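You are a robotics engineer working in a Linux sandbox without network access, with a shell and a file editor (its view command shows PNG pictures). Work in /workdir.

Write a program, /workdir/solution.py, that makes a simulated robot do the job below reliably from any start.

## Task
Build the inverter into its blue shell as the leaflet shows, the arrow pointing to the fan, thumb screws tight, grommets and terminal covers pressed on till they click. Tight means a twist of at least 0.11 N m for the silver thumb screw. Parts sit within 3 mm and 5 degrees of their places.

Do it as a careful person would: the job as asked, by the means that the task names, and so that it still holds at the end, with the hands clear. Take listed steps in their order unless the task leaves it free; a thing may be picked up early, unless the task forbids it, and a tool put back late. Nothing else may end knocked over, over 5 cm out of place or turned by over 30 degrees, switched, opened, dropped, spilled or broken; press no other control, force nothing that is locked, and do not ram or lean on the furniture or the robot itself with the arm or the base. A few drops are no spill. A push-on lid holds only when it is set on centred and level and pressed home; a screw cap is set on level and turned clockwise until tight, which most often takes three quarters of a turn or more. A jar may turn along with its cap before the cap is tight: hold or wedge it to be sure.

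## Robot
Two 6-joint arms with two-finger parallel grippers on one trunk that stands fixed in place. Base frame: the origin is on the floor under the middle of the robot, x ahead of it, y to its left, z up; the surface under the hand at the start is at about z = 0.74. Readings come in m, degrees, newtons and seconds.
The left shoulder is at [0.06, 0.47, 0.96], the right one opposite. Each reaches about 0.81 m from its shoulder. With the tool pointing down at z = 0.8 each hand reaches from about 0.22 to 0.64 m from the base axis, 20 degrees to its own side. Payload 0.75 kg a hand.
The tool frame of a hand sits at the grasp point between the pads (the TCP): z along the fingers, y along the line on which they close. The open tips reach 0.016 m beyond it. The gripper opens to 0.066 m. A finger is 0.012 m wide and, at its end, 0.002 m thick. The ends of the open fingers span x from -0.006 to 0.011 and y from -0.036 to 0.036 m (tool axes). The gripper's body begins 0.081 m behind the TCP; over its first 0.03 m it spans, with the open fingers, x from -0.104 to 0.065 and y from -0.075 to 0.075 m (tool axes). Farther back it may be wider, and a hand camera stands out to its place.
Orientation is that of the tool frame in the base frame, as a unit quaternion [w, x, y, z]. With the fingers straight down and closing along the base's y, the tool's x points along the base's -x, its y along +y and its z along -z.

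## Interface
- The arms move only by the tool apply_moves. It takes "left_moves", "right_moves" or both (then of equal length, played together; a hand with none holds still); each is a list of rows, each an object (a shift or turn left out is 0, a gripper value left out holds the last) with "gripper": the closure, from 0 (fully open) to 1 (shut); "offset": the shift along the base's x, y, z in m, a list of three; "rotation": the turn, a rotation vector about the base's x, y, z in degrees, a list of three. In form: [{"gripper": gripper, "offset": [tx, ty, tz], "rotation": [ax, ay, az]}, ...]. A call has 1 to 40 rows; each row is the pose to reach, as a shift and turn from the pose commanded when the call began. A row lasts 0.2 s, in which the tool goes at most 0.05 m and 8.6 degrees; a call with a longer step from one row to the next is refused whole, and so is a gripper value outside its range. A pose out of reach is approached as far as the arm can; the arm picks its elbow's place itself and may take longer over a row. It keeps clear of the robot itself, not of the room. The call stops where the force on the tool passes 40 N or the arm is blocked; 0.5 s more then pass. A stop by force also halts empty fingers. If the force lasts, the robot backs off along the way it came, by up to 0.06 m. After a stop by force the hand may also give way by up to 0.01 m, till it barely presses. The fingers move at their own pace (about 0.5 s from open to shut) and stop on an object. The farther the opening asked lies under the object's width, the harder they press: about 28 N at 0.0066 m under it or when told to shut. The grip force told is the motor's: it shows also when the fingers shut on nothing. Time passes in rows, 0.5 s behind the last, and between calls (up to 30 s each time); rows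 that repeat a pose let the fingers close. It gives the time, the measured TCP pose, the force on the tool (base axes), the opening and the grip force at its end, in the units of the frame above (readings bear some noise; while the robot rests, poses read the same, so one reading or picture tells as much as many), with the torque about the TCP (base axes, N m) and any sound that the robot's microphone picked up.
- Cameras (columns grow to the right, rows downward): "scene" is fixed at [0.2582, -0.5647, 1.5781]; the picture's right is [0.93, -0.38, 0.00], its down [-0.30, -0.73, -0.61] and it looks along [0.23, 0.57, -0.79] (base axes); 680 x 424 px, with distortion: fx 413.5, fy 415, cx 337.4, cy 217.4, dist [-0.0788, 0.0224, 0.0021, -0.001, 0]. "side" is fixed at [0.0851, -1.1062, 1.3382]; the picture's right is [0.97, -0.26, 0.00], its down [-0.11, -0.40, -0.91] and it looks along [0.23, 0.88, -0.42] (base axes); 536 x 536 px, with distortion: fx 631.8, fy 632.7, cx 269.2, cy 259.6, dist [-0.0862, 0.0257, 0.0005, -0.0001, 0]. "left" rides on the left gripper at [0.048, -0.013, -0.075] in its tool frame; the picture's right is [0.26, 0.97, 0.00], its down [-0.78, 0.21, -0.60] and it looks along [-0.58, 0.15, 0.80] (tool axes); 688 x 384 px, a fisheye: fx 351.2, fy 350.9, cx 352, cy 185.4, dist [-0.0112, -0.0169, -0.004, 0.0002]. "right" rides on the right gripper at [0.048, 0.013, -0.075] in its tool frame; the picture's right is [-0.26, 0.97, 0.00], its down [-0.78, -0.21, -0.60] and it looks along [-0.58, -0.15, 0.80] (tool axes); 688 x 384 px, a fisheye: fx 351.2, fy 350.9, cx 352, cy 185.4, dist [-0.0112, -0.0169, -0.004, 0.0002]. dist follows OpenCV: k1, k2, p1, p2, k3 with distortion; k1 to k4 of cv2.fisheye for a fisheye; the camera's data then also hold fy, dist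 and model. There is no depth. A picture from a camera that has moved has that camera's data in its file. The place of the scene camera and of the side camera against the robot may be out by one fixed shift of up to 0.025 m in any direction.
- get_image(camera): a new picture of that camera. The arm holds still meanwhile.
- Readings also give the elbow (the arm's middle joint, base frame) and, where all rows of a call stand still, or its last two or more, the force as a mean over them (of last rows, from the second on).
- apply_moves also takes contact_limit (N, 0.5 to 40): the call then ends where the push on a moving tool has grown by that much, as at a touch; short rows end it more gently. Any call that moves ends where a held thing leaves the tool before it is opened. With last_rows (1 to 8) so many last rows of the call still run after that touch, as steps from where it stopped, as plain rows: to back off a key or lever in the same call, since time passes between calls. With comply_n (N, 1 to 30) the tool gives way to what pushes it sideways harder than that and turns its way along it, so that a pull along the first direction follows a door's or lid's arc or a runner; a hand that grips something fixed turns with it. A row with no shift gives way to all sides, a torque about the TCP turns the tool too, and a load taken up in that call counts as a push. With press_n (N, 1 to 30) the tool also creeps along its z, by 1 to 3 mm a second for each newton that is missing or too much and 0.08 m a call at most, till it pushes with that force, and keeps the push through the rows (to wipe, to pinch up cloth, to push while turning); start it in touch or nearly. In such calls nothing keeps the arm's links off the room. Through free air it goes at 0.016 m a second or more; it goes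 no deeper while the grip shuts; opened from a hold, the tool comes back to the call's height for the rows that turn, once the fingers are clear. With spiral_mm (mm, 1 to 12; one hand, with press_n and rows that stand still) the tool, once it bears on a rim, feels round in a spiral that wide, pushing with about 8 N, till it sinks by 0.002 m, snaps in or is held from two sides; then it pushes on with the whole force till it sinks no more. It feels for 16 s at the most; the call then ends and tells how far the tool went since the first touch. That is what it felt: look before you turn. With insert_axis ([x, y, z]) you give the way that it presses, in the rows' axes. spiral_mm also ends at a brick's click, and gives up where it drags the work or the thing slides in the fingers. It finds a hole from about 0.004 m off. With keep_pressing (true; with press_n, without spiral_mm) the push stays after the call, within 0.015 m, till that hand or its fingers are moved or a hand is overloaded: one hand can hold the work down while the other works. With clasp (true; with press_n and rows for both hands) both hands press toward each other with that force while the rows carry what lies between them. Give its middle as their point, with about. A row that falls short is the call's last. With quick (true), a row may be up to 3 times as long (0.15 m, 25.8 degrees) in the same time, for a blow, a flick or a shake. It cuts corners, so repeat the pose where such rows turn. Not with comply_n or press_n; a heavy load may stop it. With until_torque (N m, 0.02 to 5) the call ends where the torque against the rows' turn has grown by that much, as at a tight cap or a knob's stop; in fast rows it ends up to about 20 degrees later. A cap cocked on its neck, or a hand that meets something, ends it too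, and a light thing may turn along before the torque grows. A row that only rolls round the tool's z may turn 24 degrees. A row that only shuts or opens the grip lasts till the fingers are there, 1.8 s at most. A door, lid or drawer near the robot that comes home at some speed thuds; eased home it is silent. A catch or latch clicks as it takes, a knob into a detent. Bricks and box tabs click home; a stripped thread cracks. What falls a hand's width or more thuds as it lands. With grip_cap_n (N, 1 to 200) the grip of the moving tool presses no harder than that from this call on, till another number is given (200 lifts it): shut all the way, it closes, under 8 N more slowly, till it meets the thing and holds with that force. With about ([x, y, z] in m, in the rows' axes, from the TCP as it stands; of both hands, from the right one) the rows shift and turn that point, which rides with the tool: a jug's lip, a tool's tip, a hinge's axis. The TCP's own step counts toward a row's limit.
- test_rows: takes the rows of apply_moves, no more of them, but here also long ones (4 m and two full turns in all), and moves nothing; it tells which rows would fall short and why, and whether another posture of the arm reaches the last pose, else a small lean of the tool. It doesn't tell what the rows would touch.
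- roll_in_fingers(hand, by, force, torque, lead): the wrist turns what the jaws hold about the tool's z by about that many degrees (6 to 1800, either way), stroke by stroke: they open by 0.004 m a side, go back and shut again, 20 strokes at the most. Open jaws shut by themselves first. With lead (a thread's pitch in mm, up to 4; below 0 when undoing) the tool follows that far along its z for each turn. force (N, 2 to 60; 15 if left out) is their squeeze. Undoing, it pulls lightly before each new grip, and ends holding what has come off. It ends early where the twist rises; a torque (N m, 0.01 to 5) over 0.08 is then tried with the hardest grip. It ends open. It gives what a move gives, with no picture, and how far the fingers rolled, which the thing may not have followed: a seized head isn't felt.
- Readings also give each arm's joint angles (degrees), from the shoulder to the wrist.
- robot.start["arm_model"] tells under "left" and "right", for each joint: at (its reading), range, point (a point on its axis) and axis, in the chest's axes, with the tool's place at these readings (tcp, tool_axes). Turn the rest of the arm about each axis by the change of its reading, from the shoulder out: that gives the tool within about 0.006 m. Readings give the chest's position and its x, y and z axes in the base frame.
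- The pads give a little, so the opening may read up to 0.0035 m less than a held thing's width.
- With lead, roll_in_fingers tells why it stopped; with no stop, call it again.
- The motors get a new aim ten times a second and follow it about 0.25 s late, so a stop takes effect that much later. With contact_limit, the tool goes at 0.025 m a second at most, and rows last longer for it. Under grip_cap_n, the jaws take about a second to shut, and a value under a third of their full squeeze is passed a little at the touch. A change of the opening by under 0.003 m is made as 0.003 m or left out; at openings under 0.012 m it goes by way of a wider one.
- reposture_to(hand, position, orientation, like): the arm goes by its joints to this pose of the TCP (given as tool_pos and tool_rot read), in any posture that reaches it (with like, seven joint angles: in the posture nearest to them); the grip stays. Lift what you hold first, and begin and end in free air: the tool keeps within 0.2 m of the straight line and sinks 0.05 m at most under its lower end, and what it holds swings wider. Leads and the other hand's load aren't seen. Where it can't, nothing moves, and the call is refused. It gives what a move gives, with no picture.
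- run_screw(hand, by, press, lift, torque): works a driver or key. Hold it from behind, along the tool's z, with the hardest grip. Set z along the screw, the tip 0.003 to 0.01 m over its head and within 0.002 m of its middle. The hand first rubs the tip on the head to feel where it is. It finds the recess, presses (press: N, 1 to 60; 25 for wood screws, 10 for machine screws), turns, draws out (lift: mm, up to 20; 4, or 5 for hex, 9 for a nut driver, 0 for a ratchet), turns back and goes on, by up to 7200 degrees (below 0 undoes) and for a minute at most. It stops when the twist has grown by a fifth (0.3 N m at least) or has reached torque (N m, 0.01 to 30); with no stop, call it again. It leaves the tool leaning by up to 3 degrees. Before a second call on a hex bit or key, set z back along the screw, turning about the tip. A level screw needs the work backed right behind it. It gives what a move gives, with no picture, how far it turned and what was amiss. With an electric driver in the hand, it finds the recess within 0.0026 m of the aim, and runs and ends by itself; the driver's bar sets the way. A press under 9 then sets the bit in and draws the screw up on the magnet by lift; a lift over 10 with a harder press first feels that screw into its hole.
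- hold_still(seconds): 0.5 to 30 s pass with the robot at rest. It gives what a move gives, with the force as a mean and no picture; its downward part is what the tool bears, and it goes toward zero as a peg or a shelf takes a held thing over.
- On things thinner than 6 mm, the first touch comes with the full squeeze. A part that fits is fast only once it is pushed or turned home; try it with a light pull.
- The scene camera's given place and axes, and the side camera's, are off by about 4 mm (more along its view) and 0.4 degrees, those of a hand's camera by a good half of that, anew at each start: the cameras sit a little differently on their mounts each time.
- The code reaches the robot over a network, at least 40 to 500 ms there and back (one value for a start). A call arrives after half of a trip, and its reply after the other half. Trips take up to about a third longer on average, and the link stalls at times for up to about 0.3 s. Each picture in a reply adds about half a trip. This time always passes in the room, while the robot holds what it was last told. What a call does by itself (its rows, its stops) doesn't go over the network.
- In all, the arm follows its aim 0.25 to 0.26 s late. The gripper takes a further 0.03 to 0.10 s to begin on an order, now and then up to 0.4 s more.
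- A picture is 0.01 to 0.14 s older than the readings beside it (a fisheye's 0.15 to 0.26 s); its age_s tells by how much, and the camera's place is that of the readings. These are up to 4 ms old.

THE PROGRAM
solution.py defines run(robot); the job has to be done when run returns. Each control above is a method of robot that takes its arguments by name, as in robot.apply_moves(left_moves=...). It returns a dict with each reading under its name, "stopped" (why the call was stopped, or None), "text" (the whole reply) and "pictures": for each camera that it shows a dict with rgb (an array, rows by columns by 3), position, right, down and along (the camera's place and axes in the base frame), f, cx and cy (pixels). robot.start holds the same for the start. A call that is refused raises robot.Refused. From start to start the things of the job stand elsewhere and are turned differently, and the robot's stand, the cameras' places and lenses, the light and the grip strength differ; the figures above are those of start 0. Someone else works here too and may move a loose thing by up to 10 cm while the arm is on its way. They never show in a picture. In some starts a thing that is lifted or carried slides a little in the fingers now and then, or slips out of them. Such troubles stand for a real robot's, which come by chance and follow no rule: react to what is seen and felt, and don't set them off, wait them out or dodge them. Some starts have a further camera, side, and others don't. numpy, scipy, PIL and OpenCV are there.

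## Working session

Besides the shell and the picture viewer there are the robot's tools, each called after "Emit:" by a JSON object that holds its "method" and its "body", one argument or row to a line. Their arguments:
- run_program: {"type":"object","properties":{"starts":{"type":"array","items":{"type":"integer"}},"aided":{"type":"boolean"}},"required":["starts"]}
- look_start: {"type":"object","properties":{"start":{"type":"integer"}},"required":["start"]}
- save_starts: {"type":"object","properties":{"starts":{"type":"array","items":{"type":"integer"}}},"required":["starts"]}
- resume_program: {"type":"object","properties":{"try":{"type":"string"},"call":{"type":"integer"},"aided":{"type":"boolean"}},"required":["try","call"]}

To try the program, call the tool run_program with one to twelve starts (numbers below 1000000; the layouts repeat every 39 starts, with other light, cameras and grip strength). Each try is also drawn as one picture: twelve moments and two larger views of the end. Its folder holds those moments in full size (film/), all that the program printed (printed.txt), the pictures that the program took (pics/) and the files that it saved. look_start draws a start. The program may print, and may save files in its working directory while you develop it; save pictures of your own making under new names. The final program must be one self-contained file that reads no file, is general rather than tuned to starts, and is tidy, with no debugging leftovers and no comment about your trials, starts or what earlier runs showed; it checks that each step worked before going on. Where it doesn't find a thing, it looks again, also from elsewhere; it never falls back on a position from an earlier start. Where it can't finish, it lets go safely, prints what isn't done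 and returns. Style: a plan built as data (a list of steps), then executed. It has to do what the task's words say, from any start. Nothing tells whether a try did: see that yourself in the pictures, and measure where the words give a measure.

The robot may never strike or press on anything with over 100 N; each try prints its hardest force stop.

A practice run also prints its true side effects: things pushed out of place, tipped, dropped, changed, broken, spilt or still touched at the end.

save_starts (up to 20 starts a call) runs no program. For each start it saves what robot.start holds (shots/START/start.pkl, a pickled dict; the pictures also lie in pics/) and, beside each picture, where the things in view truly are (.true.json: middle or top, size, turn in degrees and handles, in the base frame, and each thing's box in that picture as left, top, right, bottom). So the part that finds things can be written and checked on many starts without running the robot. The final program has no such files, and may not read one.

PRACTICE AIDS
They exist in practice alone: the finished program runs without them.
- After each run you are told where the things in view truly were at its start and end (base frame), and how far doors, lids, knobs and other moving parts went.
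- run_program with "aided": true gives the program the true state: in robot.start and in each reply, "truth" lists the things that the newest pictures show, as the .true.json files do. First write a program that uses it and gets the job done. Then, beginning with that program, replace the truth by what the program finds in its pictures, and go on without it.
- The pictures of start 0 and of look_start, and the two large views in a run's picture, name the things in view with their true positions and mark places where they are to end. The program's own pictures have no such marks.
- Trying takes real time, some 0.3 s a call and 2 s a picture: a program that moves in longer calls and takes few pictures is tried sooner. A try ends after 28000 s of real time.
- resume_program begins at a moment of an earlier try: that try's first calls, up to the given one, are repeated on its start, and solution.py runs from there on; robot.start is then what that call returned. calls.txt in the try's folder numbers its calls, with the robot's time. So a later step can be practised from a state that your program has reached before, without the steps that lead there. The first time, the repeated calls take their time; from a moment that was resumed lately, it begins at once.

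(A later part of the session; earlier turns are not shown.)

View /workdir/v/see.png

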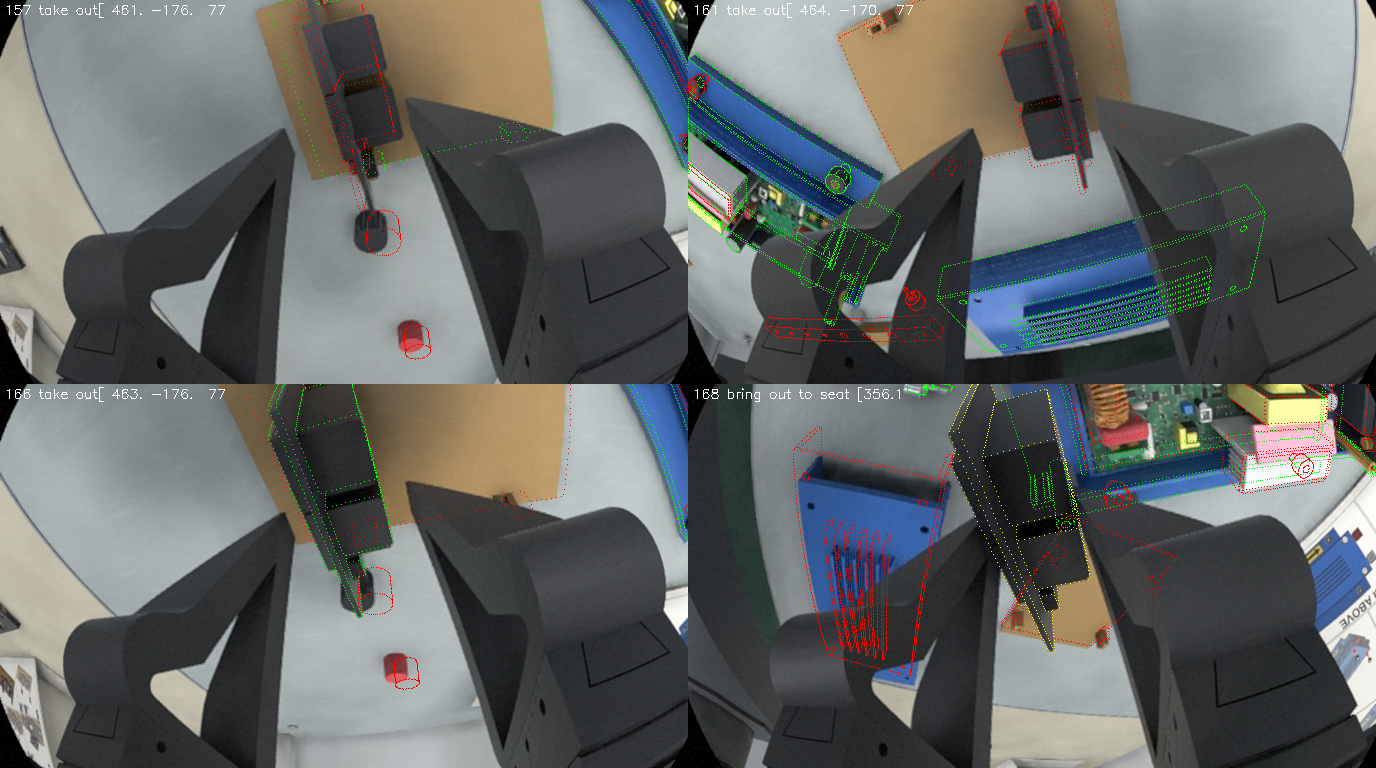

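```bash
cd /workdir && ls && wc -l src/*.py && cat src/i_cell.py
```

```text
__pycache__
build.py
ck.py
dbg.py
dev.py
dr.sh
dry.py
ed.py
edg.py
exp
lay.py
lg.sh
ln.sh
m.py
mk.sh
mock.py
mont.py
old
pics
prof.py
r1.py
r2.py
r3.py
r4.py
r5.py
r6.py
rs.py
runs
sc.sh
sc1.py
sc2.py
sc3.py
sc4.py
sc5.py
see.py
shots
solution.py
src
st.py
start0
t1.py
t2.py
t3.py
t4.py
t5.py
t6.py
t7.py
t8.py
t9.py
tab.py
tb.sh
tr.py
truthpose.py
v
why.py
zoom.py
   129 src/a_geom.py
   127 src/b_model.py
   129 src/c_view.py
   141 src/d_fit.py
   266 src/e_parts.py
    58 src/f_arm.py
   167 src/g_world.py
   272 src/h_arm.py
   203 src/i_cell.py
   157 src/j_find.py
   153 src/k_survey.py
   221 src/l_ways.py
   175 src/m_stance.py
   393 src/n_skill.py
   294 src/o_fit.py
    55 src/p_plan.py
    80 src/q_run.py
  3020 total


# ---------------------------------------------------------------- the robot at its bench

EASY = np.array([30, 10, 80, 0, 80, 0])
PARKED = np.array([8, -14, 121, 0, 73, 0])
JOINT_SPARE = np.array([5, 2.5, 10, 15, 5, 12])
SLIP = carried(pose(PINCH), doubt([2.5, 0.3, 2.5], [1, 8, 1]))  # how a held part may slide, in the tool frame
GAZES = np.array([turn(Z, b) @ turn(Y, 180 - s) @ turn(Z, r) for s in (8, 20, 32, 44) for b in range(0, 360, 20) for r in range(0, 360, 20)])


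def hand(gap):
    return [(fingers(round(gap)), np.eye(4)), (HAND_BODY, np.eye(4))]


def room(pieces, T, scenery, far=0.01):
    """How far the pieces (shapes and their poses in a frame at T) keep from the scenery, up to `far`."""
    for (shape, own), (other, there) in itertools.product(pieces, scenery):
        if far > -0.01:
            far = min(far, separation(shape, T @ own, other, there, max(far, 0.0)))
    return far


def headroom(pieces, T):
    """How far the pieces keep above the bench."""
    return min(apply(T @ own, shape.corners)[:, 2].min() for shape, own in pieces) - TABLE


def effort(arm, T):
    """How much harder than at ease it is for an arm to work at each of many tool poses; infinite where it cannot.

    Poses like those at which its work has lately been `spoilt` count as harder.
    """
    q = arm.joints_for_all(T)
    _, shoulder, elbow, twisted, pitch, roll = np.moveaxis(q, -1, 0)
    inside = ((q > JOINT_RANGE[0] + JOINT_SPARE) & (q < JOINT_RANGE[1] - JOINT_SPARE)).all(axis=-1)
    over = np.maximum(0, [(shoulder - 56) / 8, (shoulder - 63) / 1.2, (58 - elbow) / 15, np.minimum((48 - elbow) / 4, 3.5),
                          (elbow - 145) / 15, (35 - pitch) / 18, (pitch - 105) / 12, (abs(twisted) - 45) / 45, (abs(roll) - 130) / 25])
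    on_deck = ((T[..., 0, :] @ HAND_BULK < 0.22) & (T[..., 2, :] @ HAND_BULK < 0.885)).any(axis=-1)
    failed = sum(1.5 * np.exp(-(((T - S)[..., :2, 1:] / (0.2, 0.2, 0.02)) ** 2).sum(axis=(-1, -2))) for S in arm.spoilt)
    return np.where(inside & (T[..., 2, 2] < -0.35) & ~on_deck, (over ** 2).sum(axis=0) + failed, np.inf)


def spaced(arm, stops):
    """Joints in steps of one row along straight runs between the stops, easing off at both ends."""
    stops = np.array(stops)
    fine = np.vstack([np.linspace(a, b, 8, endpoint=False) for a, b in zip(stops, stops[1:])] + [stops[-1]])
    poses = [arm.chain.forward(q) for q in fine]
    rows = np.cumsum([0] + [max(np.divide(gap_between(a, b), (0.035, 7.0))) + 1e-6 for a, b in zip(poses, poses[1:])])
    marks = np.linspace(0, rows[-1], int(rows[-1]) + 2)[1:]
    marks = np.r_[marks[0] / 3, marks[:-1], marks[-1] - marks[0] * np.array([0.45, 0.15, 0])]
    return list(np.array([np.interp(marks, rows, column) for column in fine.T]).T)


class Cell:
    """The arms, the things, and the ways of the hands between them."""

    def __init__(self, robot):
        self.robot, self.belief, self.things = robot, Belief(), []
        self.bench = Frame(self.belief, None, np.eye(4), doubt(0, 0))
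        self.arms = [Arm(robot, side, self.belief) for side in ("left", "right")]
        self.arms[0].partner, self.arms[1].partner = self.arms[::-1]
        self.bounds, self.attempt = [], None

    def add(self, kind):
        self.things.append(Thing(self.belief, kind))
        return self.things[-1]

    def all(self, kind):
        return [t for t in self.things if t.kind is kind]

    def one(self, kind):
        return self.all(kind)[0]

    @property
    def unsure(self):
        """Whether something tall stands in an unknown place."""
        return any(thing.lost and thing.shape.high[2] > 0.04 for thing in self.things)

    def riders(self, thing):
        """A thing and all that is built into it."""
        return [thing] + [r for t in self.things if t.parent is thing for r in self.riders(t)]

    def scenery(self, without=()):
        """The shapes and poses of all that a hand may run into. What has been built in is taken to be just in its seat."""
        things = [(t.shape, t.pose if t.seat is None else self.one(LOWER).pose @ t.seat) for t in self.things if t not in without]
        return [(shape, T) for shape, T in things if T[2, 3] > 0] + self.bounds[1:] + [(DECK, np.eye(4))]

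    # ---- looking

    def observe(self, arm, *doubted, only=None):
        """Take a picture and measure the things near the hand in it. The load and the `doubted` may have shifted."""
        view = arm.take(arm.picture())
        self.measure_in(view, only or self.things, doubted)
        return view

    def measure_in(self, view, things, doubted=()):
        eye, load = view.frame.pose[:3, 3], view.arm.load
        view.fits, view.missed = {}, {}
        for thing in sorted(things, key=lambda t: (t is not load, t not in doubted, -t.shape.radius)):
            ray, size = thing.middle - eye, thing.shape.radius
            if thing.watched and norm(ray) < 0.3 + size and angle_between(ray, view.T[:3, 2]) < 60 + np.degrees(size / norm(ray)):
                jolt = carried(inv(thing.T), SLIP) if thing is load else thing.play() if thing in doubted or thing.kind is LOWER else None
                least = thing.kind.least + (0.15 if jolt is None and thing.kind.small else 0)
                screens = self.screening(thing, eye)
                aspects = [(thing.shape, screens, least)]
                if thing.kind.face and angle_between(-ray, thing.pose[:3, 2]) < 50:
                    whole = thing is not load and (thing.kind is not SCREW or thing.rest is not None and thing.rest.lying)
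                    aspects = [(thing.kind.face, screens + [(view.fingers, view.arm.tool.pose)], 0.5)] + aspects * whole
                for aspect in aspects:
                    fit, believed = measure(view, thing, *aspect, jolt=jolt)
                    if believed:
                        break
                (view.fits if believed else view.missed)[thing] = fit

    def screening(self, thing, eye):
        """The things that may stand between the eye and this one."""
        ray, screens = thing.middle - eye, []
        for other in self.things:
            to = other.middle - eye
            aside = norm(to - ray * np.clip(to @ ray / (ray @ ray), 0, 1))
            if other is not thing and other.watched and aside < other.shape.radius + thing.shape.radius:
                screens.append((other.shape, other.pose))
        return screens

    def look_at(self, target, distance, *doubted, unlike=None, arms=None):
        """Observe a point from the easiest free place; with `unlike`, from another side than in that picture."""
        options = []
        for arm in arms or self.arms:
            eyes = pose(target) @ GAZES @ shift(z=-distance)
            T = eyes @ turn(X, -10) @ inv(arm.camera.T)
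            q = arm.joints_for_all(T)
            cost = effort(arm, T) + (np.arccos(-GAZES[:, 2, 2]) / 0.44) ** 2 + (((q - arm.q) / (200, 200, 200, 90, 200, 200)) ** 2).sum(axis=1)
            cost += arm.busy * 1e3 + (self.bounds == []) * 1e3 * np.maximum(0, T[:, 0, 3] - 0.57)
            if unlike is not None:
                cost += 4 * np.maximum(0, 1 - np.linalg.norm(eyes[:, :3, 3] - unlike.T[:3, 3], axis=1) / (0.7 * distance))
            options += [(cost[k], arm, T[k]) for k in np.argsort(cost)[:150] if cost[k] < 100]
        safe = 0.07 if self.unsure else 0.035
        for _, arm, T in sorted(options, key=lambda option: option[0]):
            if headroom(hand(FINGER_TRAVEL), T) > safe and room(hand(FINGER_TRAVEL), T, self.scenery(), 0.02) > 0.015:
                self.travel(arm, T, None if arm.load else FINGER_TRAVEL)
                return self.observe(arm, *doubted)
        raise Blind("there is no place to look from")

    # ---- moving

    def route(self, arm, goal, gap, lowest):
        """Joints by which the hand and its load get to a goal through free air, crossing no lower than `lowest`."""
        other = arm.partner
        scenery = self.scenery(self.riders(arm.load) if arm.load else ()) + [(shape, other.tool.pose) for shape, _ in hand(other.gap)]
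        pieces = hand(max(gap, arm.gap)) + ([(arm.load.shape, arm.load.T)] if arm.load else [])

        def room_at(q):
            T = arm.pose_at(q)
            return room(pieces, T, scenery, min(0.02, headroom(pieces, T)))

        def raised(q, height):
            T = arm.pose_at(q)
            inward = unit((arm.chain.shoulder - T[:3, 3]) * (1, 1, 0))
            tries = (arm.joints_for(pose(height * (Z + k * inward)) @ T) for k in ((0.8, 0.4, 0) if q[2] < 55 else (0, 0.4, 0.8, -0.6)))
            return next((r for r in tries if r is not None and room_at(r) > min(0.012, room_at(q))), q)

        start, best = arm.q, (-1.0, None)
        ends = room_at(start), room_at(goal)
        tops = [arm.pose_at(q)[2, 3] for q in (start, goal)]
        for level, via in [(z, []) for z in (0, 0.83, 0.86, 0.89, 0.93, 0.98) if z >= lowest] + [(z, [EASY]) for z in (0.9, 1.0)]:
            stops = [raised(q, level - z) if level > z + 0.01 else q for q, z in zip((start, goal), tops)]
            between = [np.r_[(start + goal)[0] / 2, q[1:3] - 15, q[3:5], (start + goal)[5] / 2] for q in via]
            path = spaced(arm, [start, stops[0]] + between + [stops[1], goal])
            worst = 1.0
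            for k, q in enumerate(path[:-1]):
                need = min(0.015, ends[0] + 0.002 * k, ends[1] + 0.002 * (len(path) - 2 - k)) - MM
                worst = min(worst, room_at(q) - need)
                if worst < best[0]:
                    break
            if worst >= 0:
                return path
            best = max(best, (worst, path), key=lambda pair: pair[0])
        if best[0] < -0.008:
            raise Trouble("the %s hand has no free way" % arm.side)
        return best[1]

    def travel(self, arm, T, gap=None):
        """Take a hand to a pose, round all that is known to be in the way."""
        goal = arm.reach(T)
        if not arm.partner.busy:
            self.park(arm.partner)
        self.go(arm, goal, gap)

    def go(self, arm, goal, gap=None):
        """Far out, the joints' friction may pass for a blow. So a stopped hand tries once more, higher up and closer in."""
        load = arm.load
        for last, lowest in enumerate((0.86 * self.unsure, 0.89)):
            arm.regain_aim()
            try:
                return arm.steer(self.route(arm, goal, gap or arm.gap, lowest), gap)
            except Stopped:
                if last or arm.load is not load:
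                    raise

    def park(self, arm):
        if np.abs(arm.q - PARKED)[:5].max() > 5:
            self.go(arm, np.r_[PARKED[:5], arm.q[5] / 2])
```

```bash
cd /workdir && cat src/m_stance.py src/l_ways.py
```

```text
# ---------------------------------------------------------------- choosing where the case stands

Move = namedtuple("Move", "cost sweep leg")  # sweep: the poses that the case passes through on this leg
UPPER_SEAT = shift(z=0.03)
FIN_GRASPS = [g._replace(T=UPPER_SEAT @ g.T) for x in (0, -45, 45)
              for g in pinches((x, 0, 42), (Y, -Y), 41.6, 8, (0, 22, -22, 42, -42), 14, abs(x) / 150)]
WALL_GRASPS = [g for x, y in ((-27, -44.5), (36, 44.5), (42, 44.5))
               for g in pinches((x, y, 29.6), (Y, -Y), 3, 12, (0, 22, -22, 42, -42), cost=abs(x) / 150)]
NEVER = 50.0  # the cost of what cannot be done


def levelled(T):
    return flat(T[0, 3], T[1, 3], heading(T[:3, 0]))


def free_seats(cell, step):
    return [seat for seat in step.seats if not any(t.seat is seat for t in cell.things)]


def loose(cell, kind):
    return [t for t in cell.all(kind) if t.seat is None]


def built_before(kind):
    """The shapes and poses that make up the case when the turn of a kind of part comes."""
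    steps = itertools.takewhile(lambda step: step.kind is not kind, PLAN)
    return [(LOWER.shape, np.eye(4))] + [(step.kind.shape, seat) for step in steps for seat in step.seats]


def finishing(cell, step, poses):
    """What it costs to make a step's part fast in each of many poses."""
    if step.finish is None:
        return np.zeros(len(poses))
    return np.min([reach_costs(cell, [step.finish], poses @ spin) for spin in spins(np.eye(4), 3)], axis=(0, 2, 3))


def tightness(clearance):
    return np.where(clearance < 0.008, np.inf, np.maximum(0, 1 - clearance / 0.025))


def strides(A, B):
    """How much of a move it is from each of many poses on the bench to another."""
    turned = np.arccos(np.clip((A[..., :2, 0] * B[..., :2, 0]).sum(axis=-1), -1, 1))
    return np.hypot(np.linalg.norm((A - B)[..., :2, 3], axis=-1) / 0.2, turned)


class Slides:
    """The ways of dragging the case, as a graph with a node for each stance and for each grasp that is within reach there."""

    def __init__(self, poses, neighbours, cost, hindrance):
        self.count = count = len(poses)
        usable = (cost < 3.5) & np.isfinite(hindrance)[:, None]
        stance, column = np.nonzero(usable)
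        self.stance, self.column = np.r_[np.arange(count), stance], np.r_[np.full(count, -1), column]
        node = count - 1 + np.cumsum(usable).reshape(usable.shape)
        (a, b), source = neighbours, len(self.stance)
        pair, k = np.nonzero(usable[a] & usable[b])
        toll = strides(poses[a], poses[b])[pair] * (1 + 0.6 * cost[a[pair], k] + 0.3 * hindrance[a[pair]])
        edges = [(node[a[pair], k], node[b[pair], k], toll), (stance, node[usable], cost[usable] / 2),
                 (node[usable], stance, 2 + cost[usable] / 2), (np.full(count, source), np.arange(count), np.ones(count))]
        start, end, weight = map(np.concatenate, zip(*edges))
        self.graph = coo_matrix((weight + 1e-6, (start, end)), (source + 1,) * 2).tocsr()

    def costs(self, prices):
        """The least cost from each stance, given a price for ending at each."""
        self.graph.data[-self.count:] = prices + 1e-6
        far, self.next = dijkstra(self.graph, indices=len(self.stance), return_predecessors=True, limit=prices.min() + 2 * NEVER)
        return far[:self.count]

    def first_leg(self):
        """The arm and grasp, and the stances, of the first leg from the last stance under the latest prices."""
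        nodes = [self.next[self.count - 1]]
        while nodes[-1] >= self.count:
            nodes.append(self.next[nodes[-1]])
        return self.column[nodes[0]], self.stance[nodes[:-1]]


class Stances:
    """The poses in which the case has room on the bench, and what the steps of the job cost in each.

    `barred` lists steps with poses of the case in which there turned out to be no way to do them.
    """

    def __init__(self, cell):
        self.cell, self.tables, self.barred = cell, {}, []
        grid = np.arange(0.3, 0.66, 0.01), np.arange(-0.36, 0.37, 0.02), np.arange(0, 360, 15)
        poses = level_poses(*grid)
        clearance = Floor([(t.shape, t.pose) for t in cell.things if not t.kind.grasps and not t.lost] + cell.bounds).clearance(LOWER.shape, poses)
        free = np.isfinite(tightness(clearance))
        self.grid, self.tight = poses[free], tightness(clearance[free])
        index = np.where(free, np.cumsum(free) - 1, -1).reshape([len(g) for g in grid])
        index = np.pad(index, ((1, 1), (1, 1), (0, 0)), constant_values=-1)
        ways = [way for way in itertools.product((-1, 0, 1), repeat=3) if 0 < np.abs(way).sum() < 3]
        pairs = np.hstack([(index.ravel(), np.roll(index, way, (0, 1, 2)).ravel()) for way in ways])
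        self.neighbours = pairs[:, (pairs >= 0).all(axis=0)]
        self.handles = {closed: [g._replace(cost=g.cost + c) for g in grasps
                                 if (c := crowding(g, np.eye(4), built_before(RED_COVER if closed else UPPER))) < 2]
                        for closed, grasps in ((False, WALL_GRASPS), (True, FIN_GRASPS))}

    def table(self, key, costs):
        """Costs at all stances and, in a last row, where the case stands now."""
        if key not in self.tables:
            self.tables[key] = costs(self.grid)
        return np.vstack([self.tables[key], costs(self.poses[-1:])])

    def grasping(self, grasps):
        return self.table(id(grasps), lambda poses: reach_costs(self.cell, grasps, poses).reshape(len(poses), -1))

    def filling(self, step, seat):
        """What filling a seat costs at each stance, for each arm and grasp."""
        def costs(poses):
            cost = np.full((len(poses), 2, len(step.kind.grasps)), np.inf)
            for at, k, snug in step.fitting[id(seat)]:
                stops = [at] + [at @ shift(z=step.entry.heights[0] + step.entry.hover)] * step.steadied
                reach = np.max([reach_costs(self.cell, [step.kind.grasps[k]], poses @ stop)[..., 0] for stop in stops], axis=0)
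                cost[..., k] = np.minimum(cost[..., k], snug + reach)
            return cost + finishing(self.cell, step, poses @ seat)[:, None, None]

        steadying = self.grasping(FIN_GRASPS).reshape(len(self.poses), 2, -1).min(axis=2)[:, ::-1, None] / 2 if step.steadied else 0
        return self.table(id(seat), costs) + steadying

    def move(self, steps, stuck):
        """The move of the case that best serves the steps to come, or None if it had better stay.

        The steps are gone through backwards, to find what the rest of the job costs from each stance, later moves included.
        """
        cell, case, here = self.cell, self.cell.one(LOWER), len(self.grid)
        self.poses = np.vstack([self.grid, levelled(case.pose)[None]])
        near = np.flatnonzero(strides(self.grid, self.poses[here]) < 0.25)
        neighbours = np.hstack([self.neighbours, (near, np.full(len(near), here))])
        later, hindrance, handles, radius = 0, np.r_[self.tight, 0], self.handles[True], np.r_[np.full(here, 0.3), 0.12]
        for step in steps[::-1]:
            parts, seats = loose(cell, step.kind), free_seats(cell, step)
            barred = sum((NEVER * (strides(self.poses, T) < radius) for failed, T in self.barred if failed is step), 0 * radius)
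            for part in parts:
                if part in stuck:
                    hindrance[:-1] += np.where(under(part.middle[None], self.grid, 0.015)[:, 0], np.inf, 0)
                    barred += NEVER * in_the_way(cell, part.middle[None], self.poses)[:, 0]
                elif part.kind.small:
                    hindrance[:-1] += 1.5 * in_the_way(cell, part.middle[None], self.grid)[:, 0]
                elif part.parent is None:
                    hindrance[:-1] += tightness(Floor([(part.shape, part.pose)]).clearance(LOWER.shape, self.grid))
            handles = {UPPER: self.handles[False], BOARD: LOWER.grasps}.get(step.kind, handles)
            grip = self.grasping(handles)
            slides = None if handles is LOWER.grasps else Slides(self.poses, neighbours, grip, hindrance)
            held = Relay(cell, parts, resting_sites(cell, parts)).holds(vetted=step is steps[0])
            costs = [np.minimum((self.filling(step, seat) + held).min(axis=(1, 2)), NEVER) for seat in seats]
            onward = {(): later}
            for left in (c for n in range(len(seats)) for c in itertools.combinations(range(len(seats)), n + 1)):
                value = np.min([costs[k] + onward[tuple(j for j in left if j != k)] for k in left], axis=0) + barred * (len(left) == 1)
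                prices = value + hindrance
                moving = slides.costs(prices) if slides else 2 + grip.min(axis=1) + (prices + grip.min(axis=1)).min()
                if step.kind is SCREW and len(left) == len(step.seats):
                    moving = moving + 15  # the upper shell is not fast yet
                later = onward[left] = np.minimum(value, moving)
        if moving[here] > value[here] - 0.3:
            return None
        if slides is None:
            move = self.lift(prices[:-1])
            return move if move and move.cost < value[here] else None
        column, path = slides.first_leg()
        arm, k = divmod(column, len(handles))
        site = Site(self.poses[path[-1]], 0, cell.bench, None, LOWER.rests[0])
        return Move(moving[here], self.poses[path], Leg(case, cell.arms[arm], handles[k], self.poses[here], site, site.T))

    def lift(self, prices):
        """The best way to carry the case to a stance."""
        cell, case = self.cell, self.cell.one(LOWER)
        best = np.argsort(prices + self.grasping(LOWER.grasps)[:-1].min(axis=1))[:400]
        sites = resting_sites(cell, [case])
        goals = [Site(T, np.inf, cell.bench, FLAT_ENTRY, LOWER.rests[0]) for T in self.grid[best]]
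        cost, legs = Relay(cell, [case], sites + goals).way(np.r_[np.full(len(sites), np.inf), prices[best] + 1.2])
        return Move(cost, np.array([leg.place for leg in legs]), legs[0]) if legs else None


# ---------------------------------------------------------------- choosing grasps, and sites at which to change them

@dataclass(frozen=True)
class Entry:
    """The `heights` at which a part may catch on its way in, and how true its `lead` must be there (`slack`, in mm and degrees).

    `rubs` are the forces and reaches with which it may be worked free. A narrow `hole` is looked for on its own.
    """
    heights: tuple
    hover: float
    lead: np.ndarray
    slack: tuple
    rubs: tuple = ((2, 1.5), (3.5, 2), (5, 2.5), (6.5, 3))
    hole: Face = None


def screw_entry(mouth, radius, neck):
    """For a screw whose tip enters a hole, and passes its narrowest place, when the screw is that high (mm) over its place."""
    return Entry((neck * MM,), 0.02, shift(z=-0.0175), (0.3, 0.3, 1.2, 1.5, 1.5, 9), ((1, 0.8), (1.5, 1.1), (2, 1.5)),
                 Face(radius, mouth - 17.5, hole=True))


Site = namedtuple("Site", "T fee host entry rest seat", defaults=[None])  # T: a part's pose there; fee: the cost of a stop there on the way
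Leg = namedtuple("Leg", "thing arm grasp pick site place")  # pick, place: the part's poses, spun to suit the grasp
FLAT_ENTRY = Entry((0.0,), 0.03, np.eye(4), (3, 3, 1.2, 1.5, 1.5, 8), rubs=())
STRIP_ENTRY = screw_entry(10, 2.5, 10)
RACK_ENTRY = Entry((0.013,), 0.025, np.eye(4), (0.6, 0.6, 1.2, 1.5, 1.5, 1.5))
TOPPLING = {SCREW: resting(55, 11.3, 24), PAD: resting(45, 8.5, 24)}  # for a hand that cannot lay them quite flat


class Floor(Chart):
    """How much free bench there is round each spot."""

    def __init__(self, scenery):
        super().__init__((0.52, 0, TABLE), (0.42, 0.7), 2 * MM)
        free = np.pad(np.ones(np.subtract(self.points.shape[:2], 2), np.uint8), 1)
        for corners in by_height(scenery):
            self.fill(free, corners, 0)
        self.room = cv2.distanceTransform(free, cv2.DIST_L2, 5) * self.step

    def clearance(self, shape, poses):
        """How far a shape keeps from all else in each of many poses."""
        found = []
        for some in np.array_split(poses, 1 + len(poses) // 1000):
            cells = self.cells(shape.footprint @ some[:, :2, :3].transpose(0, 2, 1) + some[:, None, :2, 3]) + 0.5
            found.append(self.room.ravel()[np.ravel_multi_index(cells.astype(int).T, self.room.shape, "clip")].min(axis=0))
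        return np.concatenate(found)


def level_poses(xs, ys, yaws):
    poses = np.tile([flat(0, 0, yaw) for yaw in yaws], (len(xs), len(ys), 1, 1, 1))
    poses[..., 0, 3], poses[..., 1, 3] = xs[:, None, None], ys[:, None]
    return poses.reshape(-1, 4, 4)


def under(points, poses, margin):
    """Whether the case in each of many poses comes within a margin of each of some points."""
    x, y = np.moveaxis(np.abs((points[:, :2] - poses[:, None, :2, 3]) @ poses[:, :2, :2]) - margin, -1, 0)
    return (x < 0.118) & (y < 0.046) | (x < 0.095) & (y < 0.072 - margin / 3)


def in_the_way(cell, points, poses):
    """Whether the case in each of many poses would keep the hands from each of some points. Far off, they come in at a slant."""
    ways = np.array([(arm.chain.shoulder - points) * (1, 1, 0) for arm in cell.arms])
    way = ways[np.linalg.norm(ways, axis=2).argmin(axis=0), np.arange(len(points))]
    slant = np.clip(np.linalg.norm(way, axis=1, keepdims=True) - 0.55, 0, 0.08) * unit(way)
    return under(points, poses, 0.033) | under(points + slant, poses, 0.033)


def reach_costs(cell, grasps, poses):
    """What it costs to work at each pose of a part, for each arm and each grasp."""
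    if len(poses) > 1 and len(poses) * len(grasps) > 30000:
        return np.vstack([reach_costs(cell, grasps, some) for some in np.array_split(poses, 2)])
    tools = poses[..., None, :, :] @ np.array([g.T for g in grasps])
    tools[..., 2, 3] += 0.025
    leaning = (np.arccos(np.clip(-tools[..., 2, 2], -1, 1)) / 1.0) ** 2 + np.array([g.cost for g in grasps]) / 2
    return np.stack([effort(arm, tools) + leaning for arm in cell.arms], axis=-2)


def slant(grasp):
    """By how many degrees a grasp leans about its closing line; above zero, the camera comes over the part's top."""
    return round(np.degrees(np.arctan2(grasp.T[2, 0], -grasp.T[2, 2])))


def crowding(grasp, at, scenery, out=0.025 * Z, hover=0 * Z):
    """The cost of what stands near the open hand on a part at a pose, and on its ways from there; infinite if it touches.

    The part leaves by `out`, and is brought by way of `hover`.
    """
    T, (jaws, body) = at @ grasp.T, hand(grasp.opening)
    least = 0.006
    for away in (0 * Z, out / 3, out, -0.008 * T[:3, 2], -0.02 * T[:3, 2], -0.04 * T[:3, 2]):
        least = room([jaws], pose(away) @ T, scenery, least)
        if least < 0.0005:
            return np.inf
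    behind = min(room([body], pose(away) @ T, scenery, 0.012) for away in (0 * Z, -0.04 * T[:3, 2], hover))
    return np.inf if behind < 0 else ((0.006 - least) / 0.005) ** 2 + ((0.012 - behind) / 0.012) ** 2


def roomy(kind, seat):
    """Where the open hand must have room on a part that is built in. The liner is let go with the fingers nearly shut."""
    return shift(z=0.03) @ seat if kind is LINER else seat


def strewn(cell):
    """The small parts that lie about."""
    return [t for t in cell.things if t.kind.small and t.seat is None and not t.lost]


def resting_sites(cell, things, at_once=False):
    """Where a part may be put down for a while: on the free bench, and a screw in the strip.

    Small parts can be cleared away for a shell, unless it has to be put down `at_once`; then a small part may also be tipped over.
    """
    kind, sites = things[0].kind, []
    moving = cell.riders(things[0]) if len(things) == 1 else []
    clearable = strewn(cell) if kind in (LOWER, UPPER) and not at_once else []
    floor, points = Floor(cell.scenery(moving + clearable) + cell.bounds), np.reshape([t.middle for t in clearable], (-1, 3))
    tipped = (kind.small or kind is PAD) and (at_once or kind is not SCREW and any(t.rest and t.rest.T[2, 2] < 0.8 for t in things))
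    for rest in [] if kind in (FAN, OUTLET) else kind.rests[:1] + [TOPPLING.get(kind, kind.rests[-1])] * tipped:
        yaws = [0] if rest.turns == 1 else range(0, 360 if rest.lying else 360 // kind.sides, 30)
        apart = 0.035 if rest.lying else 0.025
        poses = level_poses(np.arange(0.225, 0.66, apart), np.arange(-0.4, 0.41, apart), yaws) @ rest.T
        fees = 2 + rest.lying + 8 * (rest is TOPPLING.get(kind)) + 4 * under(points, poses, 0.025).sum(axis=1)
        sites += [Site(T, fee + max(0, 1 - free / 0.05), cell.bench, FLAT_ENTRY, rest)
                  for T, fee, free in zip(poses, fees, floor.clearance(kind.shape, poses)) if free > 0.012]
    for x, _ in STRIP_HOLES[:4] if kind is SCREW else ():
        T = cell.one(STRIP).pose @ shift(x * MM, 0, 0.0215)
        if all(norm((t.pose - T)[:2, 3]) > 0.012 for t in cell.things if t.kind.small):
            sites.append(Site(T, 3, cell.one(STRIP), STRIP_ENTRY, kind.rests[1]))
    return sites


class Relay:
    """The ways by which the hands may get one of some like parts from where it lies to other sites, in one leg or more.

    `cost` has a row for each pose at each site, the parts' own sites first, and a column for each arm and grasp.
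    """

    def __init__(self, cell, things, sites, slants=(-90, 90), grasps=None):
        self.cell, self.things, self.kind = cell, things, things[0].kind
        sunk = [min(0, headroom([(t.shape, np.eye(4))], t.pose)) for t in things]
        self.sites = [Site(shift(z=-z) @ t.pose, np.inf, None, None, t.rest) for t, z in zip(things, sunk)] + sites
        self.grasps, self.vetted = grasps or self.kind.grasps, set()
        like = {lying: self.kind.alike(np.eye(4), lying) for lying in (False, True)}
        poses = [site.T @ like[bool(site.rest and site.rest.lying)] for site in self.sites]
        counts = [len(p) for p in poses]
        self.poses, self.first = np.vstack(poses), np.cumsum([0] + counts[:-1])
        self.site = np.repeat(np.arange(len(counts)), counts)
        self.fees = np.array([site.fee for site in self.sites])
        cost = reach_costs(cell, self.grasps, self.poses)
        for k, grasp in enumerate(self.grasps):
            corners = apply(grasp.T, np.vstack([shape.hull for shape, _ in hand(grasp.opening)]))
            cost[(self.poses[:, 2, :3] @ corners.T).min(axis=1) + self.poses[:, 2, 3] < TABLE - 0.0006, :, k] = np.inf
            if not slants[0] <= slant(grasp) <= slants[1]:
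                cost[np.repeat([site.rest is None for site in self.sites], counts), :, k] = np.inf
        self.cost = cost

    def vet(self, row, k):
        """Count in what stands in the way of a grasp at a row's pose. Tells whether that had not been done yet."""
        if (row, k) in self.vetted:
            return False
        self.vetted.add((row, k))
        index, at = self.site[row], self.poses[row]
        site, thing = self.sites[index], self.things[min(index, len(self.things) - 1)]
        scenery = self.cell.scenery(self.cell.riders(thing) if site.host is None or len(self.things) == 1 else ())
        at, out = (roomy(self.kind, at), at[:3, 2]) if site.rest is None else (shift(z=0.002) @ at, Z)
        hover = site.entry.heights[0] + site.entry.hover if site.entry else 0
        tool = self.poses[row] @ self.grasps[k].T
        stops = np.array([pose(-0.003 * out) @ tool, tool @ shift(z=-0.04), pose(max(hover, self.kind.rise) * out) @ tool])
        self.cost[row, :, k] += [np.inf if np.isnan(arm.joints_for_all(stops)).any() else 0 for arm in self.cell.arms]
        self.cost[row, :, k] += crowding(self.grasps[k], at, scenery, self.kind.rise * out, hover * out)
        return True

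    def spread(self):
        """The least costs of getting a part to each row and into each grasp, and whence it comes in each case."""
        cost = self.cost.reshape(len(self.poses), -1)
        at = np.where(np.arange(len(self.sites)) < len(self.things), 0.0, np.inf)
        for _ in range(4):
            taking = at[self.site, None] + cost
            source, held = taking.argmin(axis=0), taking.min(axis=0)
            leaving = held + cost
            column, arrived = leaving.argmin(axis=1), leaving.min(axis=1)
            at = np.minimum(at, np.minimum.reduceat(arrived, self.first) + self.fees)
        return arrived, column, held, source

    def holds(self, vetted):
        """What it costs to have a part in each arm's hand in each grasp."""
        for row, k in np.argwhere(np.isfinite(self.cost[self.site < len(self.things)]).any(axis=1)) if vetted else ():
            self.vet(row, k)
        return self.spread()[2].reshape(2, -1)

    def way(self, prices):
        """The cost and the legs of the best way to a site, given a price for ending at each."""
        prices = np.r_[np.full(len(self.things), np.inf), prices][self.site]
        for _ in range(1500):
            arrived, column, _, source = self.spread()
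            row = (arrived + prices).argmin()
            total, legs = (arrived + prices)[row], []
            while np.isfinite(total) and (not legs or self.site[legs[0][0]] >= len(self.things)):
                if legs:
                    rows = np.flatnonzero(self.site == self.site[legs[0][0]])
                    row = rows[arrived[rows].argmin()]
                legs.insert(0, (source[column[row]], row, *divmod(column[row], len(self.grasps))))
            if not any([self.vet(row, k) for start, end, _, k in legs for row in (start, end)]):
                return total, [Leg(self.things[self.site[legs[0][0]]], self.cell.arms[arm], self.grasps[k], self.poses[start],
                                   self.sites[self.site[end]], self.poses[end]) for start, end, arm, k in legs]
        return np.inf, []

    def outlets(self, arm):
        """The legs by which an arm may put down the part that it holds: the easiest one for each sort of site."""
        side, away = self.cell.arms.index(arm), np.linalg.norm((self.poses - self.poses[0])[:, :2, 3], axis=1)
        prices = self.fees[self.site] + away / 0.15 + in_the_way(self.cell, self.poses[:, :3, 3], self.cell.one(LOWER).pose[None])[0]
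        while np.isfinite(total := self.cost[:, side, 0] + prices).any():
            row = total.argmin()
            site = self.sites[self.site[row]]
            if not self.vet(row, 0):
                yield Leg(self.things[0], arm, self.grasps[0], self.poses[0], site, self.poses[row])
                prices[np.array([other.rest is site.rest for other in self.sites])[self.site]] = np.inf
```

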